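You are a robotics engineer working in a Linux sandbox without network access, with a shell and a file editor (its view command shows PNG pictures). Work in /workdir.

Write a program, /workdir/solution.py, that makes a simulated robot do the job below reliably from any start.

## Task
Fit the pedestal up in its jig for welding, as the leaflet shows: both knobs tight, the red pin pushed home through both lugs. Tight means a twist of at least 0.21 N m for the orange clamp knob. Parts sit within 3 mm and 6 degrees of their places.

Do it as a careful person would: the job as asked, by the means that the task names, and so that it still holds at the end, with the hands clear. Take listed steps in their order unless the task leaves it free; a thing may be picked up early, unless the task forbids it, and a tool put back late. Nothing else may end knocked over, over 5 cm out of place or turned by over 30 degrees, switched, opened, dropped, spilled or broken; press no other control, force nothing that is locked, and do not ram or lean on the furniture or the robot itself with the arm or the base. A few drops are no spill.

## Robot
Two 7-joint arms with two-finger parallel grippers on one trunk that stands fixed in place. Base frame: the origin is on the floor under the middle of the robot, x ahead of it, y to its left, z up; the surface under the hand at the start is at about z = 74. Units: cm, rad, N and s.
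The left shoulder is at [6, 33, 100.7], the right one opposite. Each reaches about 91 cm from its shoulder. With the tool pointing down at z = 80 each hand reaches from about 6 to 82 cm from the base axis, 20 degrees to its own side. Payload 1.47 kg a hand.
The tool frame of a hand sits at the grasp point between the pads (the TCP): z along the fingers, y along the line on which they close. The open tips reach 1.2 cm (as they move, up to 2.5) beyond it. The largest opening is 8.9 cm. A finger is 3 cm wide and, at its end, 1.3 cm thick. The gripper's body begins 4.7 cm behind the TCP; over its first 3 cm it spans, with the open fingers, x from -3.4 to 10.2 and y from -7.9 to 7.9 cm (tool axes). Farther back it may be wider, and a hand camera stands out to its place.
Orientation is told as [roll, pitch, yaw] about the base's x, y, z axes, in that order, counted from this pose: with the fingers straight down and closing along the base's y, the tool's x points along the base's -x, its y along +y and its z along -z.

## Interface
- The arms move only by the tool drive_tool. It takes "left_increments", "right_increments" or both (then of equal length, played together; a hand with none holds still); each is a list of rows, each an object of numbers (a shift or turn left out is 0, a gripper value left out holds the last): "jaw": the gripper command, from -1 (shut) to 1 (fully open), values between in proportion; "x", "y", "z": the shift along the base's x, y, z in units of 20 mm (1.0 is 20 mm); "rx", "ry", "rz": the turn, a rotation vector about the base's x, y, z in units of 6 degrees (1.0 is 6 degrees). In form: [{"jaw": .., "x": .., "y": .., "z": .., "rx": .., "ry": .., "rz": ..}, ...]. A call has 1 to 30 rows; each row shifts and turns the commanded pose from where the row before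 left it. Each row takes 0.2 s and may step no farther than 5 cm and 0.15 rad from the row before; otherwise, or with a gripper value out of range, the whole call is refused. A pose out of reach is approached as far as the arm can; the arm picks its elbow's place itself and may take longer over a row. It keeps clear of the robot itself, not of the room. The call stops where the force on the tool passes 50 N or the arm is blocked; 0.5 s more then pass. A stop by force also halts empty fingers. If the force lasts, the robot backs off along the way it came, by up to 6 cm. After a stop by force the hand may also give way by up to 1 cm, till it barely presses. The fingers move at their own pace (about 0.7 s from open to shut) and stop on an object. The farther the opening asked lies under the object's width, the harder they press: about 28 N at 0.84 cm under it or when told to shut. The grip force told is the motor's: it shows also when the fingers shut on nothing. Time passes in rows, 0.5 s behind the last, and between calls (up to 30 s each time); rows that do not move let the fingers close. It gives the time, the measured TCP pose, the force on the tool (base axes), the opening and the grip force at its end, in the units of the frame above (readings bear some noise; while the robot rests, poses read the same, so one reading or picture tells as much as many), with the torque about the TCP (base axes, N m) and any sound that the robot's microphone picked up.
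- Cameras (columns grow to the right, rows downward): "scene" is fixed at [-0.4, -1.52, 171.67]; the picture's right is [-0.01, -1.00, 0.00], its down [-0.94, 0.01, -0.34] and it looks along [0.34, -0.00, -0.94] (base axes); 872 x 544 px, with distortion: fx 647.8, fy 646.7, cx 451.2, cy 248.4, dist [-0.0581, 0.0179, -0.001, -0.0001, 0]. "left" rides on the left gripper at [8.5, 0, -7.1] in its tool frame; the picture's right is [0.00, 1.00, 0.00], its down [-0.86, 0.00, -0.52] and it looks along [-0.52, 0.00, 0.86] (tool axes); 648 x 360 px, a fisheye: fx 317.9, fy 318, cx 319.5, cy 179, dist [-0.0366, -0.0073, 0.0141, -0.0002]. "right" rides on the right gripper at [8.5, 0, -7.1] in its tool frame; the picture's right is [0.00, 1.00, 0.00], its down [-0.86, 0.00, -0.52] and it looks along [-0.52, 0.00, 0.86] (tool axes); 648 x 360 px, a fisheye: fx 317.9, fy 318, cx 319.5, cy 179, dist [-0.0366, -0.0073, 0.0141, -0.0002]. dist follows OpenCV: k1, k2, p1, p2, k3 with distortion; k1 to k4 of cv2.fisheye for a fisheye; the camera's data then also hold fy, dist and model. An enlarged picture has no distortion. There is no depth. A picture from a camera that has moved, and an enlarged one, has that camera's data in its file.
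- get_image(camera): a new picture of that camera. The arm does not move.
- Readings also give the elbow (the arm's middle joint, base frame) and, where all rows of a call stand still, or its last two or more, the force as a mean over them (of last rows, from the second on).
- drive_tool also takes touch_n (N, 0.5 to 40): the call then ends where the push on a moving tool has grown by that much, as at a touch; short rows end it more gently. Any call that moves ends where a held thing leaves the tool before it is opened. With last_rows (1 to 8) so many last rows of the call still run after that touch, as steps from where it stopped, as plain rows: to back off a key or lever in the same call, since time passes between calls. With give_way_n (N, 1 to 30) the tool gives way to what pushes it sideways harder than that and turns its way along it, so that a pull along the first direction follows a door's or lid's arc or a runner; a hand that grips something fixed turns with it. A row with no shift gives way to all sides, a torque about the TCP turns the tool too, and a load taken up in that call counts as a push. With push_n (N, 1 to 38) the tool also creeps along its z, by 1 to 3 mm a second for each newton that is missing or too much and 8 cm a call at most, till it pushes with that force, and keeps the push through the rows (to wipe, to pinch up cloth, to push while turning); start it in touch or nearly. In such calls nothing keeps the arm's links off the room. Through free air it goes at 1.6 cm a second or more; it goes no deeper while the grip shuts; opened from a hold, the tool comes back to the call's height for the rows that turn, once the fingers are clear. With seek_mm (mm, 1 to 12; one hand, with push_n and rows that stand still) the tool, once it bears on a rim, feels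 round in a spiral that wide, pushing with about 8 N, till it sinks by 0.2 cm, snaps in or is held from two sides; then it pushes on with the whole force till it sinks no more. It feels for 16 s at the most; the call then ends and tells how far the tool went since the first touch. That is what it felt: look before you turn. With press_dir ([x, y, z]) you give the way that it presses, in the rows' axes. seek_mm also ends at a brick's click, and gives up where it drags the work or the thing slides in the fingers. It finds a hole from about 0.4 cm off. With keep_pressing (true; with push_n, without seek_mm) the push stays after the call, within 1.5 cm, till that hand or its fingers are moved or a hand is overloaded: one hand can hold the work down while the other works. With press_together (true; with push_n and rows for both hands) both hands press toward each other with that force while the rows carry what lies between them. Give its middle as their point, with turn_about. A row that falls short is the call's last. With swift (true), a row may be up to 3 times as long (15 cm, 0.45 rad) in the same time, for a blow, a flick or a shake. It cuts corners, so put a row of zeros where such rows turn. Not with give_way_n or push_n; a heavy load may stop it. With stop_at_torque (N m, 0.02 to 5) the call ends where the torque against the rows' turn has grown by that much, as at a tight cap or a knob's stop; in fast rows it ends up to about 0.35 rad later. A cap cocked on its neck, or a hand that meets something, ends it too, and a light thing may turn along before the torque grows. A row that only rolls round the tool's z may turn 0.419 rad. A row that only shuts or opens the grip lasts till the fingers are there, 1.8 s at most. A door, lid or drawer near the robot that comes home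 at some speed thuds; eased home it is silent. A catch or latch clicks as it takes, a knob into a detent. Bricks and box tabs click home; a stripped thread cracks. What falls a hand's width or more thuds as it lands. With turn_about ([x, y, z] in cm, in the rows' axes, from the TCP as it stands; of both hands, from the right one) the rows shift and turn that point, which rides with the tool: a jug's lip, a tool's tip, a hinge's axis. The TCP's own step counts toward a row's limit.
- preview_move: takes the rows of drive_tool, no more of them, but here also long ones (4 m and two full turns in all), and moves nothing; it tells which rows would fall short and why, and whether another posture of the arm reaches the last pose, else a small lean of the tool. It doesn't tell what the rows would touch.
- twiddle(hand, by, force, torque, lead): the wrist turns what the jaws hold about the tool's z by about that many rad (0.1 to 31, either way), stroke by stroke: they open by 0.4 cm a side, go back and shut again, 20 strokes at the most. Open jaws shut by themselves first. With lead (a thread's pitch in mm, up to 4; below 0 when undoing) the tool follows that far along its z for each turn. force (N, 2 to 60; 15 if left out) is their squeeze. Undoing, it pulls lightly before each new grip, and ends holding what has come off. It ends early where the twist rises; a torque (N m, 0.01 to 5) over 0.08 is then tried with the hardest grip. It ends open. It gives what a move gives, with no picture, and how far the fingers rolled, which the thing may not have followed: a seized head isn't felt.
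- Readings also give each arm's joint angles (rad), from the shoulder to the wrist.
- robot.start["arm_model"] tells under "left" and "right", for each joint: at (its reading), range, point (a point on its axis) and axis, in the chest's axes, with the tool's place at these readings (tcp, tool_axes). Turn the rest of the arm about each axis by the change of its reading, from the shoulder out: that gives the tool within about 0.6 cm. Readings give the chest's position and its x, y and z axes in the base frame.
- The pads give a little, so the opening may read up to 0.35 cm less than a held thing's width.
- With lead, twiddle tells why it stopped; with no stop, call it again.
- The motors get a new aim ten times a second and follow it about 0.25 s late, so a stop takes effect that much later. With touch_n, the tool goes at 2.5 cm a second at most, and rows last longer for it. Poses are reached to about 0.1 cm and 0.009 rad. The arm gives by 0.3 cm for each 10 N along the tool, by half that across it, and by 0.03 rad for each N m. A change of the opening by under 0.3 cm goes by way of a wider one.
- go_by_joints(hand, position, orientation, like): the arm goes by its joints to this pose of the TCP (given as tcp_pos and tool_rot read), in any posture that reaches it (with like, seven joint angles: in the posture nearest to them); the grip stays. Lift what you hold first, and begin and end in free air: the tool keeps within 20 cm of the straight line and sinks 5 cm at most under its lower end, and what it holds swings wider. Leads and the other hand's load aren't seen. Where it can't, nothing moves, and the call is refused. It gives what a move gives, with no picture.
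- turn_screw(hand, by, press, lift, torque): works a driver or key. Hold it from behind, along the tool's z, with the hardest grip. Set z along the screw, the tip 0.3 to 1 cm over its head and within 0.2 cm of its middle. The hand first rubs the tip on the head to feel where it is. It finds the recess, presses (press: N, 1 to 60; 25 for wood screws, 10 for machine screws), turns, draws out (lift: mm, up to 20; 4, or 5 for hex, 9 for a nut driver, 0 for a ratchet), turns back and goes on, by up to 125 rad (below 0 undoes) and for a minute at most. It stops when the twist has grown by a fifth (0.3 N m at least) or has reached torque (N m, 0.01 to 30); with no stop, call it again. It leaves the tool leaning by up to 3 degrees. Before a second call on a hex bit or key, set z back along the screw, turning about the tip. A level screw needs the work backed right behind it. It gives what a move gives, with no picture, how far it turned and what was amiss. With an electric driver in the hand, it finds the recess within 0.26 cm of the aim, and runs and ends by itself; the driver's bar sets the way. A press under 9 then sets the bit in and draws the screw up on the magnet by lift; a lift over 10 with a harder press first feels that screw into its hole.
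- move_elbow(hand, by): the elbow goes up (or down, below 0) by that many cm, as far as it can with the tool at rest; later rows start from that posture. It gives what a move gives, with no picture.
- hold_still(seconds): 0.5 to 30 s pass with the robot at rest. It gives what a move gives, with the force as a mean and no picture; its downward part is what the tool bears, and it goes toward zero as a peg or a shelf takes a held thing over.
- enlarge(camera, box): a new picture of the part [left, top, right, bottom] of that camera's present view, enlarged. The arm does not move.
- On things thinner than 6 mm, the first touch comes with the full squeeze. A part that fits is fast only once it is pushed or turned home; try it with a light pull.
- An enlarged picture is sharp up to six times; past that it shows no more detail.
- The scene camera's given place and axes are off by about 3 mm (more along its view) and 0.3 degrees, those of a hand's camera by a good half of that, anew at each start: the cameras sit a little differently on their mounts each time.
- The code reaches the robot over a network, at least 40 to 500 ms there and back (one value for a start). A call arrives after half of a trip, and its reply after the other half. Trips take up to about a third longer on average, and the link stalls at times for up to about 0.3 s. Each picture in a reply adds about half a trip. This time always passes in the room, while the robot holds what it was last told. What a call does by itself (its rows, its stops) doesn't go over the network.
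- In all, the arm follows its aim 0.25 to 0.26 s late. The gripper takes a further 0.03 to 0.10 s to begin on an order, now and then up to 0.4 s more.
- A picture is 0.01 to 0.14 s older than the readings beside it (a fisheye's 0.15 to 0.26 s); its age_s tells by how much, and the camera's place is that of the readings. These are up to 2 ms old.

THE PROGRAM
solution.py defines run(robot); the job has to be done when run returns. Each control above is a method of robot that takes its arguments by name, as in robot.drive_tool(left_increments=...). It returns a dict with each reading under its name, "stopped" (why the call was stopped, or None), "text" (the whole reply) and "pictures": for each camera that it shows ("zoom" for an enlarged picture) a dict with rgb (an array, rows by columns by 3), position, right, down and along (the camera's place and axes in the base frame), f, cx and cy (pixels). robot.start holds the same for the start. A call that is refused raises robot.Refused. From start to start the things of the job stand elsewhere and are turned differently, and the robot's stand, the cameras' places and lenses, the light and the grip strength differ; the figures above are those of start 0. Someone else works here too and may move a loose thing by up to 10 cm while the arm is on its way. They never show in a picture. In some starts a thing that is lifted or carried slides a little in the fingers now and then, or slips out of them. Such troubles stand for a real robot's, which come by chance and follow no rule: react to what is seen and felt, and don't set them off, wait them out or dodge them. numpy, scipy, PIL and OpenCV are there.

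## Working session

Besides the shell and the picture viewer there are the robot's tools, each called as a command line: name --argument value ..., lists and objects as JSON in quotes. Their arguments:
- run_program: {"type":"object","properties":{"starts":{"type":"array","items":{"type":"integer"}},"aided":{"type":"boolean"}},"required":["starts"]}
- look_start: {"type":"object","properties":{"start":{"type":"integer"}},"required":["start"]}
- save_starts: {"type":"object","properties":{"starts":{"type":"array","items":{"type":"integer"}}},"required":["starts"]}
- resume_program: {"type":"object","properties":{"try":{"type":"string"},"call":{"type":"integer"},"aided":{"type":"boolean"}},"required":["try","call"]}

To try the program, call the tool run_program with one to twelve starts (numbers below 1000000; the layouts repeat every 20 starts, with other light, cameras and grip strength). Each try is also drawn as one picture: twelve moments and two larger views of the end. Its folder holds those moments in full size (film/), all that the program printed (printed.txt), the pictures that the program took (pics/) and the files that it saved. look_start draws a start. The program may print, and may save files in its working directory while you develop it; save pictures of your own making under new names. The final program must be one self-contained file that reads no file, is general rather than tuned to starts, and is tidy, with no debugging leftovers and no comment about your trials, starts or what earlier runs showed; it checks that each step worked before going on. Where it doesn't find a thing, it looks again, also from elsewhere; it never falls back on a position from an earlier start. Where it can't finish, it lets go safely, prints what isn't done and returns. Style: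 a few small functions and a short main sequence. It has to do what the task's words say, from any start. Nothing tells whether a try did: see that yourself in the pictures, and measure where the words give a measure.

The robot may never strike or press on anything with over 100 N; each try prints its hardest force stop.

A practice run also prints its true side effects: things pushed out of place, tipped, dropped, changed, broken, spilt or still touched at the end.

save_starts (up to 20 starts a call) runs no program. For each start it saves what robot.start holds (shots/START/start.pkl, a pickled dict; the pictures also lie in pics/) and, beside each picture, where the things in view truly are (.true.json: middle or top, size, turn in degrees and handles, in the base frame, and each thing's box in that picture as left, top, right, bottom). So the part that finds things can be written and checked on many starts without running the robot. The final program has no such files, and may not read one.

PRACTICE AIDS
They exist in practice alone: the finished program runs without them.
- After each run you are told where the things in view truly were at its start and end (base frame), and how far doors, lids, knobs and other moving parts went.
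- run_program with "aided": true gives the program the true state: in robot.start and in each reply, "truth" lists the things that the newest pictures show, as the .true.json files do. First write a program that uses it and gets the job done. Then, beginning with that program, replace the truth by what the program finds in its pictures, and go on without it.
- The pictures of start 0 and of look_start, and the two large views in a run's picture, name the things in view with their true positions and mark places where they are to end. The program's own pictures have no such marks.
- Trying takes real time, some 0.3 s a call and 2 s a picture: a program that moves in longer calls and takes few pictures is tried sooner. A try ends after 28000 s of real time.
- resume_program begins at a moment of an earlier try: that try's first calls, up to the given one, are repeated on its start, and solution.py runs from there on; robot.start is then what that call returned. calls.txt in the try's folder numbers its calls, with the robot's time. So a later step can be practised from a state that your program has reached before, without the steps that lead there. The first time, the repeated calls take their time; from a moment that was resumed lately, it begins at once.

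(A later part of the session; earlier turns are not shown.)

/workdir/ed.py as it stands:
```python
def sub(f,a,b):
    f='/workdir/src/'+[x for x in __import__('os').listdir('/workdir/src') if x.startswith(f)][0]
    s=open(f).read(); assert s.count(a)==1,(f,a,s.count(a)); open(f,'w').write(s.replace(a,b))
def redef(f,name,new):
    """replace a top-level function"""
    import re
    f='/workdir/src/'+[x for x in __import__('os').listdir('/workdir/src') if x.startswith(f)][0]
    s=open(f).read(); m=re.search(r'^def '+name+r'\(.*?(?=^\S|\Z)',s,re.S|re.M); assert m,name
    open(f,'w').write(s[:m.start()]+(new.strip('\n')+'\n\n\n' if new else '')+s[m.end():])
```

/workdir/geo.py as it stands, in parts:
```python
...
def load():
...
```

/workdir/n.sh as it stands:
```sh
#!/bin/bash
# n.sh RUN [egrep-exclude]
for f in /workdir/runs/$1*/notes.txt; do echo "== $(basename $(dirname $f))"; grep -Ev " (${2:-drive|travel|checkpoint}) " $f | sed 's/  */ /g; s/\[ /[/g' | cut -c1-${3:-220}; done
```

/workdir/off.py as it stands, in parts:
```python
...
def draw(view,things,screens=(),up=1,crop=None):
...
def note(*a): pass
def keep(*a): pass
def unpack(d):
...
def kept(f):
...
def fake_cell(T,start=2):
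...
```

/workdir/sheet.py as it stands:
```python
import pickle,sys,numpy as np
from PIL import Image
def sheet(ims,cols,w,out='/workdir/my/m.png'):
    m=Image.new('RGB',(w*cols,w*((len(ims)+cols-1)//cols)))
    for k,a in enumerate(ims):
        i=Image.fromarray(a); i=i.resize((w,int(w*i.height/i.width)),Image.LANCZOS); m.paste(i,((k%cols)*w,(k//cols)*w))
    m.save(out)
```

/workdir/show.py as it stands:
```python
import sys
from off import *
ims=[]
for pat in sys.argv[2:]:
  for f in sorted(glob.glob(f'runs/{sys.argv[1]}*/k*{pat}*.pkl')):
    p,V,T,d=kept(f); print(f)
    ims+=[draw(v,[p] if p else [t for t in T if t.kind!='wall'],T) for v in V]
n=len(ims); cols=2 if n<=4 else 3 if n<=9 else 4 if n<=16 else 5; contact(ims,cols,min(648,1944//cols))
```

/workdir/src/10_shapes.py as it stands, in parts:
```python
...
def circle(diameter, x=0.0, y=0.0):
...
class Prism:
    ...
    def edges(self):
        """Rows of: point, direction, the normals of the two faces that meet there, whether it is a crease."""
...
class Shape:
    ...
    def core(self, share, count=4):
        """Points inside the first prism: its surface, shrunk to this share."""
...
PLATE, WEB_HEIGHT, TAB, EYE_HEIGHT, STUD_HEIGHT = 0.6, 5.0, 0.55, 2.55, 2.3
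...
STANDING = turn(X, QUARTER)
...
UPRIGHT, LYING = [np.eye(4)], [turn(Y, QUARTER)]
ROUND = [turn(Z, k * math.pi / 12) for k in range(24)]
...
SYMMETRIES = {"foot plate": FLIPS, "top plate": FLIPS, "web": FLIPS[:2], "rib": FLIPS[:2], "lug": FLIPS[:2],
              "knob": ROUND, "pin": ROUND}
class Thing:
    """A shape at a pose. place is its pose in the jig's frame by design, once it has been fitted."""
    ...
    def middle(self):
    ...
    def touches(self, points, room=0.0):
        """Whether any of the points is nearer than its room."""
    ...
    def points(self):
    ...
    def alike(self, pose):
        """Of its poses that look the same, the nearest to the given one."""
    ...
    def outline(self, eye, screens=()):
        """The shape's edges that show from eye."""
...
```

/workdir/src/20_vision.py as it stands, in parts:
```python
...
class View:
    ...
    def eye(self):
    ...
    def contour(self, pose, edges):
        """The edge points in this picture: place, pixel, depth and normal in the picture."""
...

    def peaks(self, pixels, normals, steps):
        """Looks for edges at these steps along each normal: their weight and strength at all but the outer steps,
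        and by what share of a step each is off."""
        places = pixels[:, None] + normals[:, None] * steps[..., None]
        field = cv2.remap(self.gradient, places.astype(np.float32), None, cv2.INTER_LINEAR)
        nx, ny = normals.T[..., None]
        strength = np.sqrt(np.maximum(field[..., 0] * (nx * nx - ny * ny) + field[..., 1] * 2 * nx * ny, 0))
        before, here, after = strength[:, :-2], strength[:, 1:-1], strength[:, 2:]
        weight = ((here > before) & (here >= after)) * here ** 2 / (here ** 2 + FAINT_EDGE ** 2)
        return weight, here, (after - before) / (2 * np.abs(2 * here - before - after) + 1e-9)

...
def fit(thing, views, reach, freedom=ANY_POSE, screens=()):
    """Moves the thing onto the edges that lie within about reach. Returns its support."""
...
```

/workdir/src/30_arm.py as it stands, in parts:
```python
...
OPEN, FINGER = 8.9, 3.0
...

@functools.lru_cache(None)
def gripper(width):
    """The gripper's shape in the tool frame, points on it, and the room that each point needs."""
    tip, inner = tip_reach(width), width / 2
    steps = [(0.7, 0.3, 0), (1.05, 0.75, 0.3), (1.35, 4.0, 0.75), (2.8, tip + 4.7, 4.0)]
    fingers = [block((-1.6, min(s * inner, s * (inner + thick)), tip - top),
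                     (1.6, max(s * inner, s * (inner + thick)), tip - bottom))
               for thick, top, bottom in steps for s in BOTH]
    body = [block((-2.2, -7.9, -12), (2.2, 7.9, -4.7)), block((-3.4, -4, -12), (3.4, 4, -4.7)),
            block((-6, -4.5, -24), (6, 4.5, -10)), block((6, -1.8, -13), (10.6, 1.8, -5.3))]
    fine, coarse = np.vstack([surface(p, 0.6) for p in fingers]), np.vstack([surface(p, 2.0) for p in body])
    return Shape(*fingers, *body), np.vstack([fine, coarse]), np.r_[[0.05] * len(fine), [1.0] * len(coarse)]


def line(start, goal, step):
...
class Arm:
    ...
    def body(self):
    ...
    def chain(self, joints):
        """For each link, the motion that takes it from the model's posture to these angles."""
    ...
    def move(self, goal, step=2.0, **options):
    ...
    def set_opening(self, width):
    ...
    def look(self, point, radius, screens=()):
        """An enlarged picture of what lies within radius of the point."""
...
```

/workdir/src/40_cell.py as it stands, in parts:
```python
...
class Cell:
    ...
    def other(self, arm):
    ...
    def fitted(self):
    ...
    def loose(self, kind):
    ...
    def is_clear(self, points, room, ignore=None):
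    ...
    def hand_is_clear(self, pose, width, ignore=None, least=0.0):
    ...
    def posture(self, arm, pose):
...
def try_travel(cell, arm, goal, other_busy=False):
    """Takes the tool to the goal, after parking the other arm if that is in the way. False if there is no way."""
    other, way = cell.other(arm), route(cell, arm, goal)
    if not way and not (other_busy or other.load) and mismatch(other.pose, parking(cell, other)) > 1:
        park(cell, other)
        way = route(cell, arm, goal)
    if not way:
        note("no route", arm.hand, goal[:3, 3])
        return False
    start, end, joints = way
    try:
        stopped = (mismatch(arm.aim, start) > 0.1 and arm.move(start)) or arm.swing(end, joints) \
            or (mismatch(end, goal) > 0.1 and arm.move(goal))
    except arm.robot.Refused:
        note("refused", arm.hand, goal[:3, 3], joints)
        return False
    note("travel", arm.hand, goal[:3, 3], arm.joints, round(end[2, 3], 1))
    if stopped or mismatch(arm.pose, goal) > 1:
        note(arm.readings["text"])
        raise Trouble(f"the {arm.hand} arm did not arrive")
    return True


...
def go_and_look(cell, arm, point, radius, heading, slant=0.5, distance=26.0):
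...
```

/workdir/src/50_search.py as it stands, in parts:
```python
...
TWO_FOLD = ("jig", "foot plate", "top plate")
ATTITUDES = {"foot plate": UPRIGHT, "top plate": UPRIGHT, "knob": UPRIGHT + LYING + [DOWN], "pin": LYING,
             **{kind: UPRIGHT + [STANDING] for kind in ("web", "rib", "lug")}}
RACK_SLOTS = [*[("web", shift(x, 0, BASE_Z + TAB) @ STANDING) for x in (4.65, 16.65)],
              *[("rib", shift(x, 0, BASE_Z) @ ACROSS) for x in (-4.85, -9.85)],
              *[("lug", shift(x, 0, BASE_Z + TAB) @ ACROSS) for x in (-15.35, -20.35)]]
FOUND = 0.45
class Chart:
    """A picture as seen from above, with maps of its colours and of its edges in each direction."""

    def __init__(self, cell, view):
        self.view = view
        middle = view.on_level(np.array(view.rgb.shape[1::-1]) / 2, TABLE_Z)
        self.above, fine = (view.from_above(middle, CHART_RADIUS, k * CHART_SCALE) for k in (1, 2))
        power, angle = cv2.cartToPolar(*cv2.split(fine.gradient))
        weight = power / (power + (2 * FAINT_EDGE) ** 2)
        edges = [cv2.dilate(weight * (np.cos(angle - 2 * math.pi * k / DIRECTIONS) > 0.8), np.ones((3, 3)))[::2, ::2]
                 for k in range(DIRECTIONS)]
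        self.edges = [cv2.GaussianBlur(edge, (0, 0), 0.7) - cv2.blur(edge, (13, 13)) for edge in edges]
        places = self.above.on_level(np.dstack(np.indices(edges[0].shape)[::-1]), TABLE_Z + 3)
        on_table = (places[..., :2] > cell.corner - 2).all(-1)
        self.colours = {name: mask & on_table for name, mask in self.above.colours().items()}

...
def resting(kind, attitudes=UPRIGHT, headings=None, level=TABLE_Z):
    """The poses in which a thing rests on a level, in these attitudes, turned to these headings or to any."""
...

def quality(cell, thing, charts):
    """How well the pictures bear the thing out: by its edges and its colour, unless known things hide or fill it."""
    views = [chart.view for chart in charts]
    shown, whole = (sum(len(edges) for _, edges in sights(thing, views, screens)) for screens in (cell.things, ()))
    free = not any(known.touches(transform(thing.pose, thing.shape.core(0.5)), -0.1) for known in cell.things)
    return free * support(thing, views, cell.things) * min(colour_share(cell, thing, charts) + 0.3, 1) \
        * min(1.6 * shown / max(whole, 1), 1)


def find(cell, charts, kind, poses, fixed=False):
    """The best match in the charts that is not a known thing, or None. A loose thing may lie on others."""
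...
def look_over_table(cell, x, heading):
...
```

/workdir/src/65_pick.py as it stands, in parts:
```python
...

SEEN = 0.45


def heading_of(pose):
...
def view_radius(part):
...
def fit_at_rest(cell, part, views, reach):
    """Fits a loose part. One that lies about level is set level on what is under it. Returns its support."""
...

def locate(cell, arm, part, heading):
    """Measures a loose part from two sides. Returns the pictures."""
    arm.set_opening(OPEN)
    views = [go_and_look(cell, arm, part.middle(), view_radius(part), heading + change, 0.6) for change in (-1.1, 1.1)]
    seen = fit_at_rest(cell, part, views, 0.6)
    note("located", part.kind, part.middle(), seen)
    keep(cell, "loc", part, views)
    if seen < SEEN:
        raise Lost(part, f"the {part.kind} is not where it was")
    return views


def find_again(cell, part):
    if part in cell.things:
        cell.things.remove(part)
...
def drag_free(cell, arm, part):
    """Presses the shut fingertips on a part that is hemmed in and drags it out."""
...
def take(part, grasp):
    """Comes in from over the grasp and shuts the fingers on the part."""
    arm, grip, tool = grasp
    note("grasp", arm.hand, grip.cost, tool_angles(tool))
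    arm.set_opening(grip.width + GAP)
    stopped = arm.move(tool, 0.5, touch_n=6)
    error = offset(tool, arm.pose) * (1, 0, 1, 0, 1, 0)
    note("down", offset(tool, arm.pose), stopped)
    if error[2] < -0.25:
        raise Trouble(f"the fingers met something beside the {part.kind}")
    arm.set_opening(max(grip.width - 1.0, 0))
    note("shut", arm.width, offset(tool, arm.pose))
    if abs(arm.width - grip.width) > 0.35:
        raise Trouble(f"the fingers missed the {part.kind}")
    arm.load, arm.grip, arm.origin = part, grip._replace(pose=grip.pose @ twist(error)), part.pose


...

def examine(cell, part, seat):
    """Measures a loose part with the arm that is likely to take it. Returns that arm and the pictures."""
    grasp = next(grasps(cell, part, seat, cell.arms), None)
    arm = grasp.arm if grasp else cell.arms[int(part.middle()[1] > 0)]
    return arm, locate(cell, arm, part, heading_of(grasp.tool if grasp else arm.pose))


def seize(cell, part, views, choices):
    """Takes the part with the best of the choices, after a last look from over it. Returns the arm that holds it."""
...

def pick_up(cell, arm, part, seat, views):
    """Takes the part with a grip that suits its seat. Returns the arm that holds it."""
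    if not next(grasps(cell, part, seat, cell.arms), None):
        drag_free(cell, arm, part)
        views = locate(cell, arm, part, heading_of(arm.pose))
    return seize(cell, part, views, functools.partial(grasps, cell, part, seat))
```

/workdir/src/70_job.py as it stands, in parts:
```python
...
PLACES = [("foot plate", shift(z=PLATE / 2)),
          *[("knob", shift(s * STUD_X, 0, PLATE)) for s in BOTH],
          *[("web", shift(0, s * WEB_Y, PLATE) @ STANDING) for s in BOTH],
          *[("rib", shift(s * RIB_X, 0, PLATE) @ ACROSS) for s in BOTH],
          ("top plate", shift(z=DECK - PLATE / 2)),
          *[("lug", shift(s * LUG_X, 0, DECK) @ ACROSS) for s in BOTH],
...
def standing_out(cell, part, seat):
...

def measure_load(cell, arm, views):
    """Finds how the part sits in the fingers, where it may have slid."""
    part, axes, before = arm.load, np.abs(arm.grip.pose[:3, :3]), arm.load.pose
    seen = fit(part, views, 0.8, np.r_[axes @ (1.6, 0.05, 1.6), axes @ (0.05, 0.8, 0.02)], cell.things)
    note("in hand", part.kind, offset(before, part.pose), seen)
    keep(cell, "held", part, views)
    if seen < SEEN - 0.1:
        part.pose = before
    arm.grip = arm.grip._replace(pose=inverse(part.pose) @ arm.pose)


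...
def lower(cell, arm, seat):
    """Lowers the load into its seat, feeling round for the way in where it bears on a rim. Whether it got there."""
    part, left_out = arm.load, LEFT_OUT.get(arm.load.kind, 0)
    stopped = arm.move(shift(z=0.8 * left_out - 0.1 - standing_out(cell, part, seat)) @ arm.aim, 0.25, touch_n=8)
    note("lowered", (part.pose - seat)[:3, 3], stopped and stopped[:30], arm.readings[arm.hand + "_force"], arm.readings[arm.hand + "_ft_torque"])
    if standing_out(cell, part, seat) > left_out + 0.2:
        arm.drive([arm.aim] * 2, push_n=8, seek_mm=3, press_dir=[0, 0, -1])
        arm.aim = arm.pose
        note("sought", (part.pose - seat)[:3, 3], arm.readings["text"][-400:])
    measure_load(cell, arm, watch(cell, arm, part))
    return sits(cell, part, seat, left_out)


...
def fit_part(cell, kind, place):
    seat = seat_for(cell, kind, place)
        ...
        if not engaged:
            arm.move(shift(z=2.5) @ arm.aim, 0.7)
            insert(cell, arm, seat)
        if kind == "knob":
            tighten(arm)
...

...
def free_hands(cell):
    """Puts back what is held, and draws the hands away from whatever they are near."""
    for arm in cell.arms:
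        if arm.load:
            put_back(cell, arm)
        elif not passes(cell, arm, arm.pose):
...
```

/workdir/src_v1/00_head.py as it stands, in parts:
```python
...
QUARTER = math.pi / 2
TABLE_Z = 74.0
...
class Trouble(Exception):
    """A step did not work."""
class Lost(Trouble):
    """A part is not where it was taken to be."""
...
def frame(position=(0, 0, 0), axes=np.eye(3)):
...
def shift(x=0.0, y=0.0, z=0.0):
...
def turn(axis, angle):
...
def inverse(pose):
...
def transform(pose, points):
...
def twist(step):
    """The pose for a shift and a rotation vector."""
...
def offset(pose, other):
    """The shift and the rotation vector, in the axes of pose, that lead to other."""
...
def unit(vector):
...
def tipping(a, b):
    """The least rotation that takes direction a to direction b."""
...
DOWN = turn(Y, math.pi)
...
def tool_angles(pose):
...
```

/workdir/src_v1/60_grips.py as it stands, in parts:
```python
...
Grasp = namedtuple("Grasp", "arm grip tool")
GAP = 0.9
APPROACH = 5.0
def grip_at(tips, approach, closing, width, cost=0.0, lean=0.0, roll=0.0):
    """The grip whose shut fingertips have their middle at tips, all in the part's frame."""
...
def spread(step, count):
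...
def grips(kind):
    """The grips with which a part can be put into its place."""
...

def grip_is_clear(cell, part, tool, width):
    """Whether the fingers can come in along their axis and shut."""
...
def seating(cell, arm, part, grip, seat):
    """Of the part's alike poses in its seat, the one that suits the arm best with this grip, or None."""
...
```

```bash
cd /workdir && ./n.sh 022_start0 "drive|travel|checkpoint|jig|rack|leaflet|clutter|twiddle" 190 | grep -A7 -E "slipped|not where" | cut -c1-170; ls runs/022_start0 | grep -E "search|loc_rib" | head -12 | tr '\n' ' '; grep -B3 "slipped" runs/022_start0/notes.txt | cut -c1-250
```

```text
#83 t207 c81 SETBACK the foot plate slipped out of the fingers
#94 t228 c90 find foot plate 0.707 [37.062 -3.022 76.514] [-0.001 0.02 1. ] [0. 0. 0.45 0.7 0.71]
#101 t253 c92 located foot plate [37.018 -3.066 76.659] 0.791
#101 t253 c92 sits foot plate [-0.064 -0.061 0.005 -0. -0. 0.002] 0.005
#101 t253 c92 sits foot plate [-0.064 -0.061 0.005 -0. -0. 0.002] 0.005
#108 t268 c96 located knob [43.253 -35.698 75.598] 0.684
#108 t268 c96 sits knob [-24.699 -6.282 -2.96 -0. -0. 0.055] -2.960
#111 t273 c97 over knob [43.25 -35.707 75.599] 0.730
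--
#296 t888 c141 SETBACK the rib slipped out of the fingers
#306 t904 c145 find rib 0.055 [36.982 -2.762 75.894] [0.015 -0.055 0.998] [0. 0.05 0.05 0.05 0.05]
#306 t904 c149 find rib 0.000 [37.316 1.696 77.015] [-0.194 -0. 0.981] [0. 0. 0. 0. 0.]
#306 t904 c152 find rib 0.434 [36.712 -1.027 83.213] [0.072 -0.272 0.96 ] [0.16 0.16 0.24 0.29 0.43]
#318 t936 c159 find rib 0.058 [35.317 -1.426 75.75 ] [0. -0. 1.] [0. 0. 0. 0. 0.06]
#318 t936 c164 find rib 0.000 [41.41 25.893 75.754] [-0.029 0.16 0.987] [0. 0. 0. 0. 0.]
#318 t936 c169 find rib 0.373 [42.334 23.818 83.768] [0.084 -0.339 0.937] [0. 0.29 0.34 0.35 0.37]
#330 t972 c178 find rib 0.481 [33.779 3.705 75.073] [0.003 0.998 -0.066] [0. 0. 0. 0. 0.48]
--
#351 t1025 c184 SETBACK the rib is not where it was
#359 t1044 c189 find rib 0.596 [41.059 26.025 76.743] [0.075 0.033 0.997] [0. 0.04 0.43 0.59 0.6 ]
#372 t1073 c192 inspected web 0.759
#372 t1073 c192 sits web [0.032 -0.006 0.036 -0.017 -0.007 -0. ] -0.006
#372 t1073 c193 inspected web 0.728
#372 t1073 c193 sits web [0.021 0.016 0.042 -0.015 0.013 -0. ] 0.016
#380 t1093 c196 located rib [52.412 -3.54 76.892] 0.705
#380 t1093 c196 sits rib [-15.31 -2.817 2.829 -0. -0.003 0.016] -2.572
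k009_search_.pkl k035_loc_rib.pkl k037_search_.pkl k039_search_.pkl k041_search_.pkl k043_loc_rib.pkl k044_search_.pkl k046_loc_rib.pkl k052_loc_rib.pkl k054_loc_rib.pkl k056_loc_rib.pkl k058_loc_rib.pkl #82 t198 c81 drive right [-0.031  0.031  0.003 -0.     0.    -0.   ] stopped in row 11 (right hand): the force on the tool changed by as much as was asked; the 
#82 t198 c81 lowered [ 0.006 -0.052  0.473] stopped in row 11 (right hand) [ 0.5  0.2 -4. ] [-0.09 -0.01 -0.08]
#83 t207 c81 drive right [-0.071 -0.424  0.027 -0.006 -0.003  0.008] stopped in row 2 (right hand): the held thing left the tool; the commanded pose is now the 
#83 t207 c81 SETBACK the foot plate slipped out of the fingers
--
#294 t885 c141 down [-0.065 -0.001  0.003  0.004 -0.002 -0.001] None
#295 t886 c141 shut 5.790 [-0.055  0.018 -0.037  0.002 -0.002 -0.001]
#296 t888 c141 drive right [ 0.097  0.102 -0.148 -0.002  0.    -0.   ] None 
#296 t888 c141 SETBACK the rib slipped out of the fingers
```

```bash
cd /workdir && sed -n '293,300p' runs/022_start0/calls.txt | cut -c1-200; python3 show.py 022_start0 037_search 052_loc 043_loc
```

```text
293 882.1 s drive_tool
294 884.9 s drive_tool
295 886.1 s drive_tool
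296 887.8 s drive_tool
297 889.4 s drive_tool
298 892.1 s drive_tool
299 893.5 s drive_tool
300 894.5 s drive_tool
runs/022_start0/k037_search_.pkl
runs/022_start0/k052_loc_rib.pkl
runs/022_start0/k043_loc_rib.pkl
```

View /workdir/my/m.png

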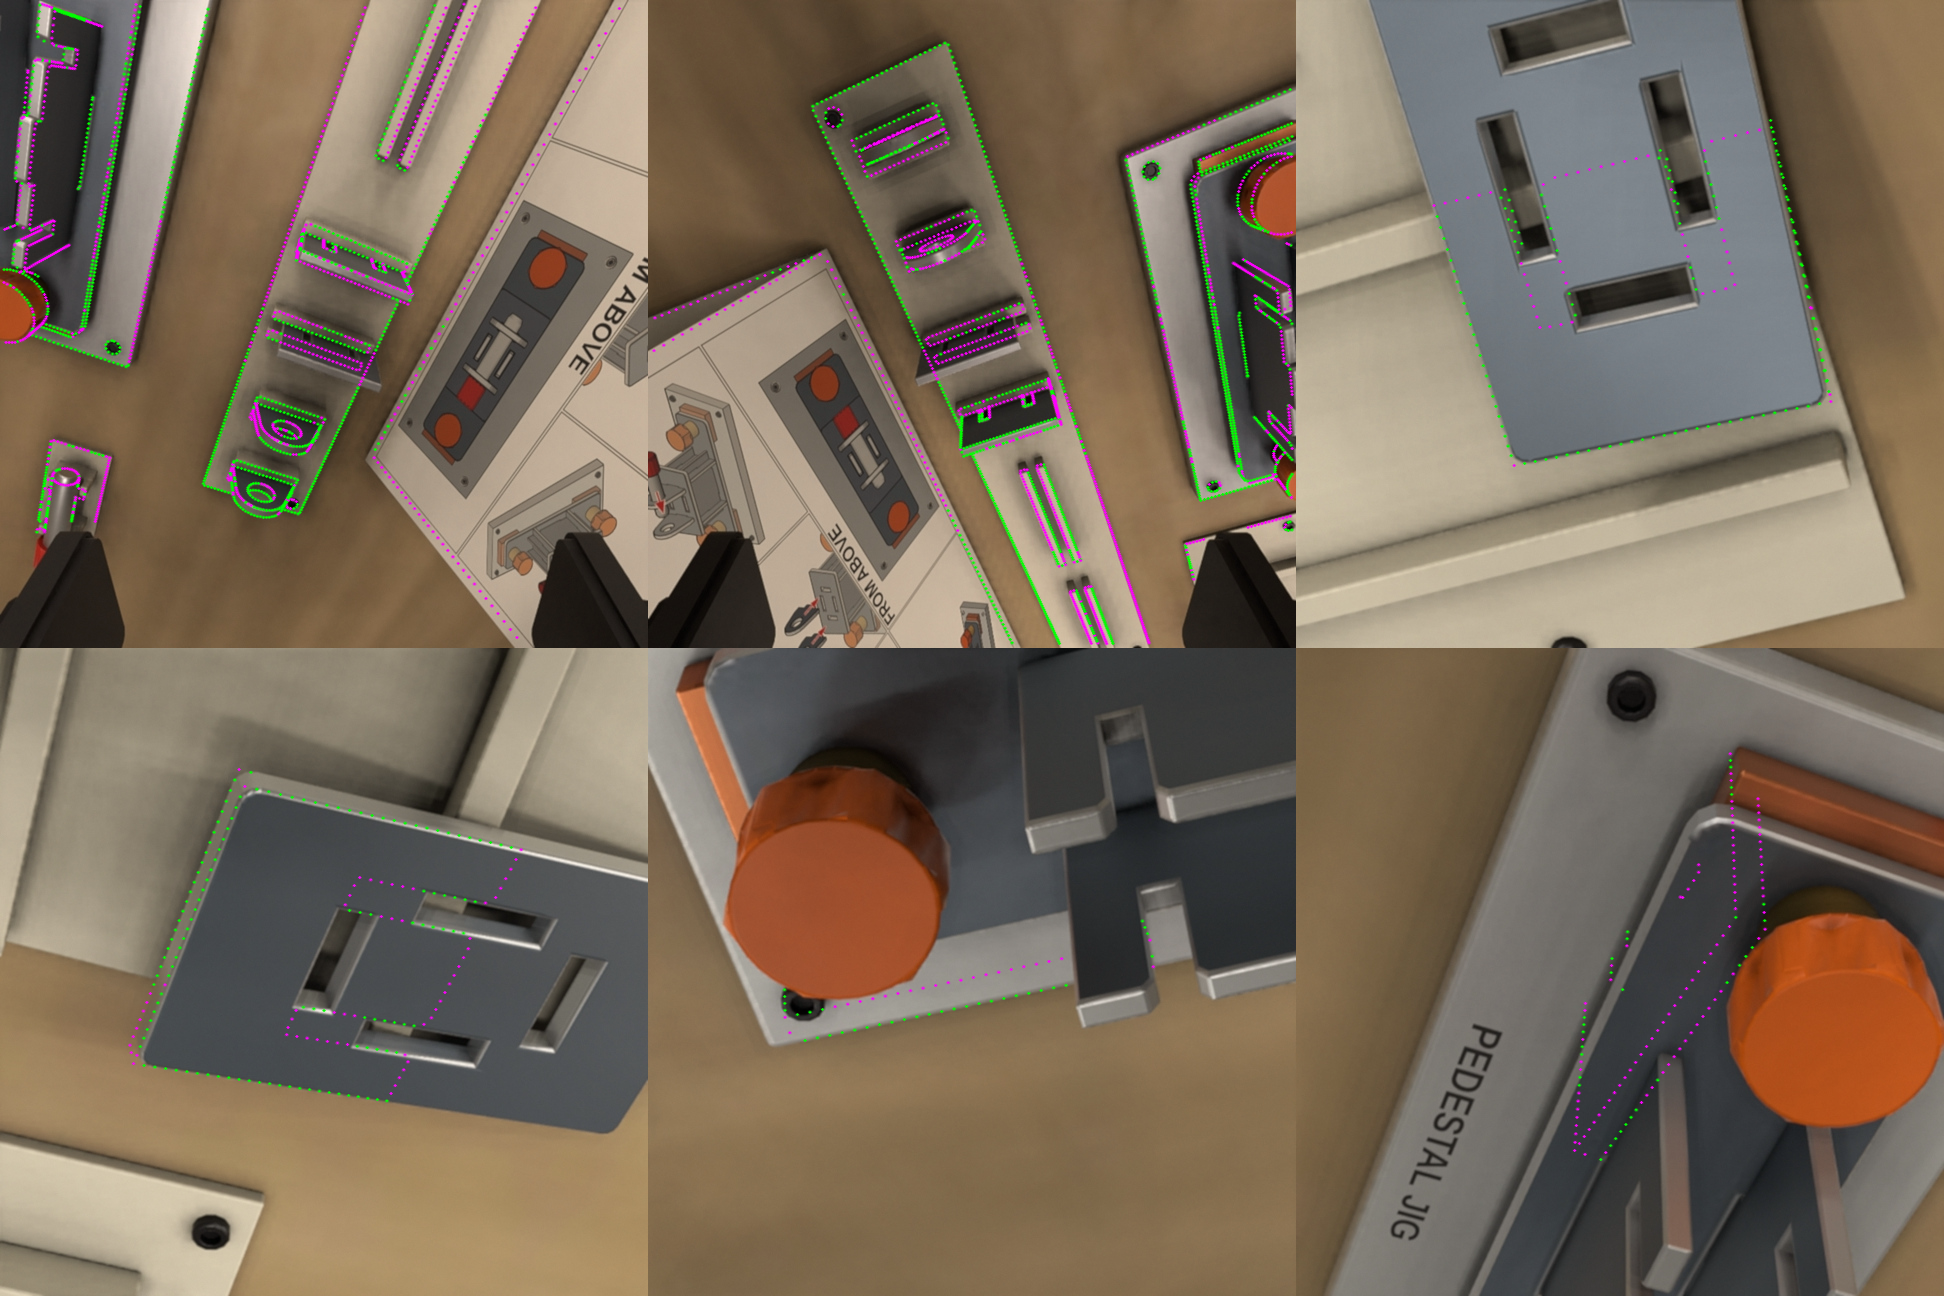

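```bash
cd /workdir && awk '/#5[5-9] |#6[0-9] |#7[0-9] |#8[0-4] /' runs/022_start0/notes.txt | grep -v "find\|travel" | sed 's/  */ /g' | cut -c1-200 | tail -22; grep -h "sought" runs/022_start0/notes.txt | sed 's/.*the right tool went/went/' | cut -c1-250; grep -B4 -A3 sought runs/022_start0/notes.txt | grep -E "in hand|lowered" | sed 's/  */ /g' | cut -c1-200
```

```text
#59 t154 c74 located foot plate [26.565 17.478 75.098] 0.791
#59 t154 c74 sits foot plate [20.484 10.382 -1.554 -0.279 -0.055 0.395] -1.554
#60 t160 c75 drive right [ 0.019 -0.029 -0.001 0. -0. 0.001] None 
#62 t161 c77 over foot plate [26.565 17.478 75.101] 0.734
#63 t165 c78 drive right [ 0.01 -0.02 -0.014 0. -0.001 0. ] None 
#63 t165 c78 grasp right 1.600 [-0.183 0.001 1.969]
#65 t170 c78 drive right [ 0.026 -0.009 0.013 0. -0.001 -0.001] None 
#65 t170 c78 down [ 0.04 -0.014 0.019 0. -0.002 -0.001] None
#66 t171 c78 shut 5.810 [ 0.085 -0.03 -0.049 -0.002 0. -0.002]
#67 t172 c78 drive right [ 0.02 0.011 0.051 0. -0.002 0.001] None 
#68 t174 c79 drive right [ 0.002 0.017 0.038 -0.001 -0. -0.001] None 
#69 t179 c79 drive right [-0.031 -0.01 0.002 -0.001 -0.001 0.003] None 
#70 t183 c79 drive left [-0.016 0.007 -0.006 -0.002 -0.001 0.001] None 
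#74 t186 c80 in hand foot plate [ 0.159 -0.001 -0.188 0.002 -0.002 -0.001] 0.760
#75 t188 c80 drive right [-0.003 0.026 -0.01 -0.002 0.002 -0.001] None 
#79 t191 c81 in hand foot plate [ 0.023 0.01 -0.021 -0.005 -0.002 0.001] 0.730
#80 t194 c81 drive right [ 0.037 0.003 -0.028 0.001 0. -0.002] None 
#81 t195 c81 drive right [-0.041 -0.039 0.001 0.003 0. -0.002] None 
#82 t198 c81 drive right [-0.031 0.031 0.003 -0. 0. -0. ] stopped in row 11 (right hand): the force on the tool changed by as much as was asked; the 
#82 t198 c81 lowered [ 0.006 -0.052 0.473] stopped in row 11 (right hand) [ 0.5 0.2 -4. ] [-0.09 -0.01 -0.08]
#83 t207 c81 drive right [-0.071 -0.424 0.027 -0.006 -0.003 0.008] stopped in row 2 (right hand): the held thing left the tool; the commanded pose is now the 
#83 t207 c81 SETBACK the foot plate slipped out of the fingers
went since the first touch: [0.0, -0.1, -0.34] | chest position: [0.0, -0.0, 100.7] | chest axes: [[1.0, 0.0, 0.0], [0.0, 1.0, 0.0], [0.0, 0.0, 1.0]] | stopped in row 2 (right hand): it sank and bears again, or is held from two sides; the commanded p
went since the first touch: [0.01, -0.16, -0.05] | chest position: [-0.01, 0.02, 100.7] | chest axes: [[1.0, 0.0, 0.0001], [0.0, 1.0, -0.0002], [-0.0001, 0.0002, 1.0]]
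#269 t841 c133 lowered [ 0.07 -0.019 0.383] stopped in row 4 (right hand): [ 0. -0.6 -1.7] [-0.03 -0.04 0.02]
#274 t851 c134 in hand web [ 0.012 -0.062 -0.009 -0.004 0.001 0.006] 0.864
#403 t1136 c202 lowered [ 0.028 -0.061 2.045] stopped in row 16 (right hand) [ 0.4 -1.3 -1.7] [ 0.04 -0.03 -0.05]
#408 t1158 c203 in hand rib [-0.048 -0.05 0.101 -0.012 0.005 0.008] 0.771
```

```bash
cd /workdir && python3 - <<'E'
from ed import *
sub('70','''    if standing_out(cell, part, seat) > left_out + 0.2:
''','''    if part.kind == "foot plate" and standing_out(cell, part, seat) < STUD_HEIGHT / 2:
        return True
    if standing_out(cell, part, seat) > left_out + 0.2:
''')
sub('20','''    def peaks(self, pixels, normals, steps):''','''    def erase(self, things):
        """Wipes out the edges that these things account for."""
        known = np.zeros_like(self.gradient)
        for thing in things:
            _, pixels, depth, normals = self.contour(thing.pose, thing.outline(self.eye(), things))
            for pixel, size, (nx, ny) in zip(pixels.round().astype(int), 0.2 * self.focal / depth, normals):
                cv2.circle(known, pixel.tolist(), round(size), (nx * nx - ny * ny, 2 * nx * ny), -1)
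        self.gradient[(unit(self.gradient) * known).sum(-1) > 0.85] = 0

    def peaks(self, pixels, normals, steps):''')
sub('50','''        power, angle = cv2''','''        for each in (view, fine):
            each.erase(cell.things)
        power, angle = cv2''')
sub('50','''"""A picture as seen from above, with maps of its colours and of its edges in each direction."""''','''"""A picture as seen from above, with maps of its colours and of the edges that no known thing accounts for."""''')
redef('50','search','''
def find_in_slot(cell, views, kind):
    """A part that stands in a free slot of the rack or sits in the pedestal, or None."""
    stands = [(rack.pose, RACK_SLOTS) for rack in cell.loose("rack")] + [(cell.jig.pose, PLACES)]
    for pose in [stand @ slot for stand, slots in stands for name, slot in slots if name == kind]:
        part = Thing(kind, pose)
        seen = is_free(cell, part) and fit(part, views, 0.8, screens=cell.things)
        note("slot", kind, seen, offset(pose, part.pose))
        if seen > FOUND + 0.1 and is_free(cell, part):
            cell.things.append(part)
            return part
    return None


def search(cell, kind, near=None):
    """Looks for a loose part: round a place first, then over the whole table from two sides."""
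    def pictures():
        if near is not None:
            arm = cell.arms[int(near[1] > cell.jig.pose[1, 3] + 12)]
            arm.set_opening(OPEN)
            yield [go_and_look(cell, arm, near, 17, heading, 0.35, 34.0) for heading in (-1.2, 1.2)]
        yield look_over_table(cell, 40, math.pi)
        yield look_over_table(cell, 46, 0)

    top = max(thing.points()[:, 2].max() for thing in [cell.jig] + cell.fitted())
    for views in pictures():
        keep(cell, "search", None, views)
        if find_in_slot(cell, views, kind):
            return cell.things[-1]
        charts = [Chart(cell, view) for view in views]
        for level in (TABLE_Z, cell.jig.pose[2, 3] + PLATE, top - 1):
            if find(cell, charts, kind, resting(kind, ATTITUDES[kind], level=level)):
                return cell.things[-1]
    raise Trouble(f"the {kind} is nowhere to be seen")
''')
sub('50','''    free = not any(known.touches(transform(thing.pose, thing.shape.core(0.5)), -0.1) for known in cell.things)
    return free * support''','''    return is_free(cell, thing) * support''')
sub('50','''def quality(cell''','''def is_free(cell, thing):
    return not any(known.touches(transform(thing.pose, thing.shape.core(0.5)), -0.1) for known in cell.things)


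def quality(cell''')
redef('65','locate','''
def locate(cell, arm, part, heading):
    """Measures a loose part from two sides, or from four if these leave a doubt. Returns the pictures."""
    arm.set_opening(OPEN)
    views = []
    for changes in ((-1.1, 1.1), (2.6, 0)):
        views += [go_and_look(cell, arm, part.middle(), view_radius(part), heading + change, 0.6) for change in changes]
        seen = fit_at_rest(cell, part, views, 0.6)
        note("located", part.kind, part.middle(), seen)
        keep(cell, "loc", part, views)
        if seen > SEEN:
            return views
    raise Lost(part, f"the {part.kind} is not where it was")
''')
E
cat > t20.py <<'E'
import off,sys
from off import *
off.note=lambda *a: print('%.0f'%time.process_time(),*[round(float(x),2) if isinstance(x,(float,np.floating)) else x for x in a])
def test(f,kind,slots=True):
    p,V,T,d=kept(f); cell=fake_cell(T); cell.corner=np.array([cell.jig.pose[0,3]-17,cell.jig.pose[1,3]-45])
    it=iter([V]); off.go_and_look=None
    def lot(*a):
        try: return next(it)
        except StopIteration: raise Trouble('x')
    off.look_over_table=lot
    if not slots: off.find_in_slot=lambda *a:None
    try: t=search(cell,kind)
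    except Trouble: return print('none')
    return [draw(v,[t],cell.things,crop=2.5,up=2) for v in V[:2]]
if __name__=='__main__':
    ims=[]
    for f in sys.argv[3:]: ims+=test(f'runs/{sys.argv[1]}*/k{f}*search*',sys.argv[2].strip('-'),sys.argv[2][0]!='-') or []
    if ims: contact(ims,4,400)
E
python3 t20.py 022_start0 rib 037 | cut -c1-160; python3 t20.py 022_start0 -rib 037 041 044 | cut -c1-160;  python3 t20.py 022_start0 "-foot plate" 009 | cut -c1-160
```

```text
1 slot rib False [0. 0. 0. 0. 0. 0.]
2 slot rib 0.65 [-0.733 -0.085  0.246 -0.04   0.008 -0.011]
5 find rib 0.07 [37.25   1.89  75.772] [-0.001  0.015  1.   ] [0.   0.05 0.05 0.07 0.07]
8 find rib 0.0 [37.727  1.472 77.445] [-0.007 -0.035  0.999] [0. 0. 0. 0. 0.]
12 find rib 0.25 [39.689  1.37  80.662] [ 0.276  0.917 -0.287] [0.   0.   0.   0.24 0.25]
none
20 find rib 0.62 [39.01  47.069 74.178] [-0.027  0.998  0.048] [0.   0.   0.   0.6  0.62]
24 find rib 0.67 [52.894 -8.375 74.335] [-0.034  0.999 -0.025] [0.   0.   0.02 0.49 0.67]
9 find foot plate 0.7 [37.057 -3.026 76.508] [-0.     0.018  1.   ] [0.   0.18 0.33 0.69 0.7 ]
```

```bash
cd /workdir && python3 - <<'E'
from ed import *
sub('50','''ATTITUDES = {"foot plate": UPRIGHT, "top plate": UPRIGHT, "knob": UPRIGHT + LYING + [DOWN], "pin": LYING,
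             **{kind: UPRIGHT + [STANDING] for kind in ("web", "rib", "lug")}}
''','''ATTITUDES = {"knob": UPRIGHT + LYING + [DOWN], "pin": LYING}
''')
sub('50','resting(kind, ATTITUDES[kind], level=level)','resting(kind, ATTITUDES.get(kind, UPRIGHT), level=level)')
sub('60','''def grip_is_clear(''','''@functools.lru_cache(None)
def lifting_grips(kind):
    """The grips for a part that has fallen over. They leave room for the other hand's grip."""
    if kind == "knob":
        return [grip_at((0, 0, 1.3), Z, Y, 2.0)] + [grip_at((0.8, 0, -0.2), X, s * Y, 2.0, 0, lean)
                                                    for s in BOTH for lean in spread(0.25, 1)]
    holds = {"web": [(3.7, 2.5, Y, 5.0), (-3.7, 2.5, Y, 5.0)], "rib": [(0, 2.5, Y, 5.0), (0, 0.6, X, 5.8)],
             "lug": [(0, 0.35, X, 4.32)]}
    return [grip_at((x, y, z), -Z, s * closing, width, cost, lean, roll)
            for x, y, closing, width in holds.get(kind, ()) for s in BOTH for lean in spread(0.2, 1)
            for roll in spread(0.1, 1) for z, cost in ((-0.55, 0), (-0.3, 0.2), (-0.17, 0.4))]


def grip_is_clear(''')
redef('60','grasps','''
def reachable(cell, part, choices, arms, favoured):
    """The grasps of the part where it lies with any of these grips, the best first."""
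    options = []
    for grip, symmetry, aside in itertools.product(choices, SYMMETRIES[part.kind], spread(0.27, 1)):
        tool = part.pose @ symmetry @ grip.pose @ shift(y=aside)
        for arm in arms if tool[2, 2] < -0.7 else ():
            awkward = 8 * (1 + tool[2, 2]) - 0.15 * tool[:3, 0] @ arm.aim[:3, 0] + 2 * (arm.hand != favoured)
            options.append((grip.cost + 3 * abs(aside) + awkward, Grasp(arm, grip, tool)))
    for _, (arm, grip, tool) in sorted(options, key=lambda option: option[0]):
        if grip_is_clear(cell, part, tool, grip.width) \\
                and all(cell.posture(arm, tool @ shift(z=-back)) is not None for back in (0, APPROACH)):
            yield Grasp(arm, grip, tool)


def grasps(cell, part, seat, arms):
    """The grasps with which the part can be taken straight to its seat."""
    return (grasp for grasp in reachable(cell, part, grips(part.kind), arms, "right")
            if seating(cell, grasp.arm, part, grasp.grip, seat) is not None)


def lifts(cell, part, arms):
    return reachable(cell, part, lifting_grips(part.kind), arms, "left")
''')
sub('65','''    arm.load, arm.grip, arm.origin = part, grip._replace(pose=grip.pose @ twist(error)), part.pose
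''','''    arm.load, arm.grip = part, grip._replace(pose=grip.pose @ twist(error))
    arm.origin = part.alike(tool @ inverse(grip.pose))
''')
redef('65','release','''
def release(arm, back=APPROACH):
    arm.load = None
    arm.set_opening(min(arm.width + GAP, OPEN))
    arm.move(arm.aim @ shift(z=-back), 1.0, touch_n=15)
    arm.set_opening(OPEN)
''')
redef('65','put_back','''
def open_ground(cell, part):
    """Places on the table between the arms, those with most room round them first."""
    others = [thing for thing in cell.things if thing is not part]
    places = itertools.product(cell.corner[0] + np.arange(6, 30, 3), range(-18, 13, 3), [TABLE_Z])
    return sorted(np.array(list(places)), key=lambda place: abs(place[1]) / 20 + sum(
        any(thing.touches(place[None], room) for thing in others) for room in range(1, 8)))


def room_for(cell, arm):
    """Poses on open ground in which the held part can be set down, for either hand to take it up again."""
    part, poses = arm.load, resting(arm.load.kind, UPRIGHT + LYING + [DOWN, STANDING], spread(QUARTER, 2))
    for place, pose in itertools.product(open_ground(cell, part)[:20], poses):
        pose = shift(*(place - transform(pose, part.shape.middle))[:2]) @ pose
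        tool, points = shift(z=0.5) @ pose @ arm.grip.pose, transform(pose, part.shape.edges[:, :3])
        if tool[2, 2] < -0.85 and points[:, 0].min() > cell.corner[0] + 1.5 and cell.is_clear(points + 1.1 * Z, 1.0, part) \\
                and grip_is_clear(cell, part, tool, arm.grip.width) \\
                and all(cell.posture(each, tool) is not None for each in cell.arms):
            yield pose


def put_back(cell, arm):
    """Sets the held part down where it was taken from, or else on open ground."""
    for pose in itertools.chain([] if arm.origin is None else [arm.origin], room_for(cell, arm)):
        if try_travel(cell, arm, shift(z=2.5) @ pose @ arm.grip.pose):
            arm.move(shift(z=-0.2) @ pose @ arm.grip.pose, 0.25, touch_n=6)
            return release(arm)
    raise Trouble(f"there is no room to set the {arm.load.kind} down")


def measure_load(cell, arm, views):
    """Finds how the part sits in the fingers, where it may have slid."""
    part, axes, before = arm.load, np.abs(arm.grip.pose[:3, :3]), arm.load.pose
    seen = fit(part, views, 0.8, np.r_[axes @ (1.6, 0.05, 1.6), axes @ (0.05, 0.8, 0.02)], cell.things)
    note("in hand", part.kind, offset(before, part.pose), seen)
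    keep(cell, "held", part, views)
    if seen < SEEN - 0.1:
        part.pose = before
    arm.grip = arm.grip._replace(pose=inverse(part.pose) @ arm.pose)


def hands_pass(first, second):
    """Whether two hands with these grips on one part can each open and draw back beside the other."""
    for still, moving in ((first, second), (second, first)):
        body, (_, points, room) = Thing("gripper", still.pose, gripper(still.width)[0]), gripper(moving.width + GAP)
        if any(body.touches(transform(moving.pose @ shift(z=-back), points), 0.1 - 0.6 * room) for back in (0, 2, 5)):
            return False
    return True


def meetings(cell, giver, taker):
    """Poses over open ground in which the giver can offer its load, each with the taker's grip."""
    part, options = giver.load, []
    choices = [grip._replace(pose=symmetry @ grip.pose) for grip in grips(part.kind) for symmetry in SYMMETRIES[part.kind]]
    for grip in [grip for grip in choices if hands_pass(giver.grip, grip)]:
        facing = frame(axes=tipping((giver.grip.pose - grip.pose)[:3, 2], -giver.side * Y)) @ frame(-part.shape.middle)
        for (rank, place), height, yaw, roll in itertools.product(enumerate(open_ground(cell, part)[:12:2]), (7, 11, 16),
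                                                                  spread(0.5, 1), ROUND[::2]):
            pose = frame(place + height * Z) @ turn(Z, yaw) @ STANDING @ roll @ inverse(STANDING) @ facing
            steepness = -max((pose @ each.pose)[2, 2] for each in (giver.grip, grip))
            if steepness > -0.1:
                options.append((grip.cost + 0.1 * rank + 0.1 * height + abs(yaw) - 3 * steepness, pose, grip))
    for _, pose, grip in sorted(options, key=lambda option: option[0]):
        tools = [(arm, pose @ each.pose @ shift(z=-back), each.width + GAP)
                 for arm, each in ((giver, giver.grip), (taker, grip)) for back in (0, APART)]
        if all(cell.hand_is_clear(tool, width, part, 1.0) and cell.posture(arm, tool) is not None for arm, tool, width in tools):
            yield pose, grip


def hand_over(cell, giver, taker):
    """Passes the giver's load to the taker, who gets it in a grip that suits its seat."""
    part = giver.load
    for pose, grip in itertools.islice(meetings(cell, giver, taker), 12):
        note("meeting", pose[:3, 3], tool_angles(pose @ giver.grip.pose), tool_angles(pose @ grip.pose))
        if try_travel(cell, giver, pose @ giver.grip.pose) and try_travel(cell, taker, pose @ grip.pose @ shift(z=-APART)):
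            break
    else:
        raise Trouble(f"the hands cannot meet with the {part.kind}")
    measure_load(cell, giver, [cell.look(arm, part.middle(), view_radius(part)) for arm in cell.arms])
    taker.set_opening(grip.width + GAP)
    try:
        taker.move(part.pose @ grip.pose @ shift(z=-APPROACH), 1.0)
        take(part, Grasp(taker, grip, part.pose @ grip.pose))
    finally:
        release(giver if taker.load else taker, APART)
    taker.origin = None
''')
redef('70','measure_load','')
redef('65','examine','''
def examine(cell, part, seat):
    """Measures a loose part with the arm that is likely to take it. Returns that arm and the pictures."""
    grasp = next(itertools.chain(grasps(cell, part, seat, cell.arms), lifts(cell, part, cell.arms)), None)
    arm = grasp.arm if grasp else cell.arms[int(part.middle()[1] > 0)]
    return arm, locate(cell, arm, part, heading_of(grasp.tool if grasp else arm.pose))
''')
redef('65','pick_up','''
def pick_up(cell, arm, part, seat, views):
    """Gets the part into a grip that suits its seat. Returns the arm that holds it.

    A part that has fallen over goes from the left hand to the right one; one that is hemmed in is first dragged out.
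    """
    right, left = cell.arms
    for _ in range(3):
        if next(grasps(cell, part, seat, cell.arms), None):
            return seize(cell, part, views, functools.partial(grasps, cell, part, seat))
        if next(lifts(cell, part, cell.arms), None):
            arm = seize(cell, part, views, functools.partial(lifts, cell, part))
            arm.origin = None
            if arm is left:
                hand_over(cell, left, right)
                return right
            put_back(cell, right)
        else:
            drag_free(cell, arm, part)
        arm, views = examine(cell, part, seat)
    raise Trouble(f"there is no way to grasp the {part.kind}")
''')
sub('65','SEEN = 0.45\n','SEEN, APART = 0.45, 12.0\n')
sub('70','''            arm.move(shift(z=2.5) @ arm.aim, 0.7)
''','')
sub('40','''arm.move(start)) or''','''arm.move(start, 1.0 if arm.load else 2.0)) or''')
sub('70','''    for arm in cell.arms:
        if arm.load:
            put_back''','''    for arm in sorted(cell.arms, key=lambda arm: arm.load is not None):
        if arm.load:
            put_back''')
E
cat > t21.py <<'E'
import off,sys
from off import *
for run,start in (('022_start5',5),('022_start0',0)):
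  st=pickle.load(open(f'runs/{run}/state_05.pkl','rb')); T=[unpack(t) for t in st['things']]
  cell=fake_cell(T,2); cell.corner=st['corner']; R,L=cell.arms
  for kind in ('web','rib','lug','knob'):
    seen=set()
    for g in lifting_grips(kind):
        if kind!='knob' and abs(g.cost-0.4)>1e-6 or kind=='knob' and g.cost: continue
        t0=time.process_time(); L.load=Thing(kind,shift(50,0,90)); L.grip=g
        m=next(meetings(cell,L,R),None); r=next(room_for(cell,L),None)
        print(kind,g.pose[:3,3],g.pose[:3,0].round(),'|',*(m and (transform(m[0],L.load.shape.middle),np.round(tool_angles(m[0]@g.pose),2),np.round(tool_angles(m[0]@m[1].pose),2),m[1].cost) or [None]),'|',None if r is None else r[:3,3].round(),'%.1f'%(time.process_time()-t0))
E
python3 t21.py | sed 's/  */ /g'
```

```text
web [3.7 2.5 2.091] [1. 0. 0.] | [ 36. -18. 81.] [-0.79 0. 0. ] [0.79 0. 0. ] 0.0 | None 1.4
web [3.7 2.5 2.091] [-1. 0. 0.] | [ 36. -18. 81.] [ 0.79 -0. -3.14] [0.79 0. 0. ] 0.0 | None 1.2
web [-3.7 2.5 2.091] [1. 0. 0.] | [ 36. -18. 81.] [-0.79 0. 0. ] [0.79 0. 0. ] 0.0 | None 1.2
web [-3.7 2.5 2.091] [-1. 0. 0.] | [ 36. -18. 81.] [ 0.79 -0. -3.14] [0.79 0. 0. ] 0.0 | None 1.1
rib [0. 2.5 2.091] [1. 0. 0.] | [ 36. -18. 81.] [-0.79 0. 0. ] [ 0. -0.79 1.57] 0.0 | [ 36. -16. 74.] 0.5
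rib [0. 2.5 2.091] [-1. 0. 0.] | [ 36. -18. 81.] [ 0.79 -0. -3.14] [ 0. -0.79 1.57] 0.0 | [ 34. -18. 74.] 0.5
rib [0. 0.6 1.98] [ 0. -1. 0.] | [ 36. -18. 81.] [-0. -0.79 -1.57] [ 0. -0.79 1.57] 0.0 | [ 36. -16. 74.] 0.7
rib [0. 0.6 1.98] [0. 1. 0.] | [ 36. -18. 81.] [0. 0.79 1.57] [ 0. -0.79 1.57] 0.0 | [ 36. -16. 74.] 0.5
lug [0. 0.35 2.186] [ 0. -1. 0.] | [ 36. -18. 81.] [-0. -0.79 -1.57] [0.79 0. 0. ] 0.0 | [ 36. -16. 74.] 0.8
lug [0. 0.35 2.186] [0. 1. 0.] | [ 36. -18. 81.] [0. 0.79 1.57] [0.79 0. 0. ] 0.0 | [ 36. -16. 74.] 0.9
knob [ 0. 0. -1.24] [1. 0. 0.] | [36. 9. 85.] [ 1.57 -0. -3.14] [ 1.57 -0.26 0. ] 0.5 | [ 36. -18. 77.] 35.8
knob [-1.74 0. -0.2 ] [0. 0. 1.] | [ 36. -18. 81.] [-0.36 0.75 1.32] [ 0.77 0.3 -0.55] 0.5 | [ 38. -18. 76.] 11.5
knob [-1.74 0. -0.2 ] [ 0. 0. -1.] | [ 36. -18. 81.] [ 0.36 -0.75 -1.82] [ 0.36 0.75 -1.32] 0.5 | [ 38. -18. 76.] 16.9
web [3.7 2.5 2.091] [1. 0. 0.] | [26.5 -9. 81. ] [-0.79 0. 0.5 ] [0.79 0. 0.5 ] 0.0 | [ 29. -18. 74.] 1.9
web [3.7 2.5 2.091] [-1. 0. 0.] | [26.5 -6. 81. ] [ 0.79 -0.52 -3.14] [0.79 0.52 0. ] 0.0 | [ 29. -18. 74.] 1.2
web [-3.7 2.5 2.091] [1. 0. 0.] | [26.5 -3. 85. ] [-0.79 0. 0. ] [0.79 0. 0. ] 0.0 | [ 24. -18. 74.] 1.4
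web [-3.7 2.5 2.091] [-1. 0. 0.] | [26.5 -3. 85. ] [ 0.79 -0. -3.14] [0.79 0. 0. ] 0.0 | [ 24. -18. 74.] 1.4
rib [0. 2.5 2.091] [1. 0. 0.] | [ 26.5 -15. 81. ] [-0.79 0. 0.5 ] [ 0. -0.79 2.07] 0.0 | [26. 2. 74.] 1.5
rib [0. 2.5 2.091] [-1. 0. 0.] | [26.5 -3. 85. ] [ 0.79 -0. -3.14] [ 0. -0.79 1.57] 0.0 | [26. 2. 74.] 1.0
rib [0. 0.6 1.98] [ 0. -1. 0.] | [26.5 -3. 85. ] [-0. -0.79 -1.57] [ 0. -0.79 1.57] 0.0 | [ 26. -16. 74.] 1.3
rib [0. 0.6 1.98] [0. 1. 0.] | [26.5 -3. 85. ] [0. 0.79 1.57] [ 0. -0.79 1.57] 0.0 | [ 26. -16. 74.] 0.8
lug [0. 0.35 2.186] [ 0. -1. 0.] | [26.5 -6. 81. ] [-0.68 -0.66 -1.11] [0.79 0.52 0. ] 0.0 | [ 28. -18. 74.] 1.2
lug [0. 0.35 2.186] [0. 1. 0.] | [26.5 -6. 81. ] [0.68 0.66 2.03] [0.79 0.52 0. ] 0.0 | [ 28. -18. 74.] 1.6
knob [ 0. 0. -1.24] [1. 0. 0.] | None | [26. 0. 77.] 251.1
knob [-1.74 0. -0.2 ] [0. 0. 1.] | [26.5 -6. 81. ] [0.36 0.75 1.82] [ 0.17 0.81 -1.08] 0.5 | [ 28. -18. 76.] 12.0
knob [-1.74 0. -0.2 ] [ 0. 0. -1.] | [26.5 -6. 81. ] [-0.36 -0.75 -1.32] [-0.36 0.75 -1.82] 0.5 | [ 28. -18. 76.] 13.7
```

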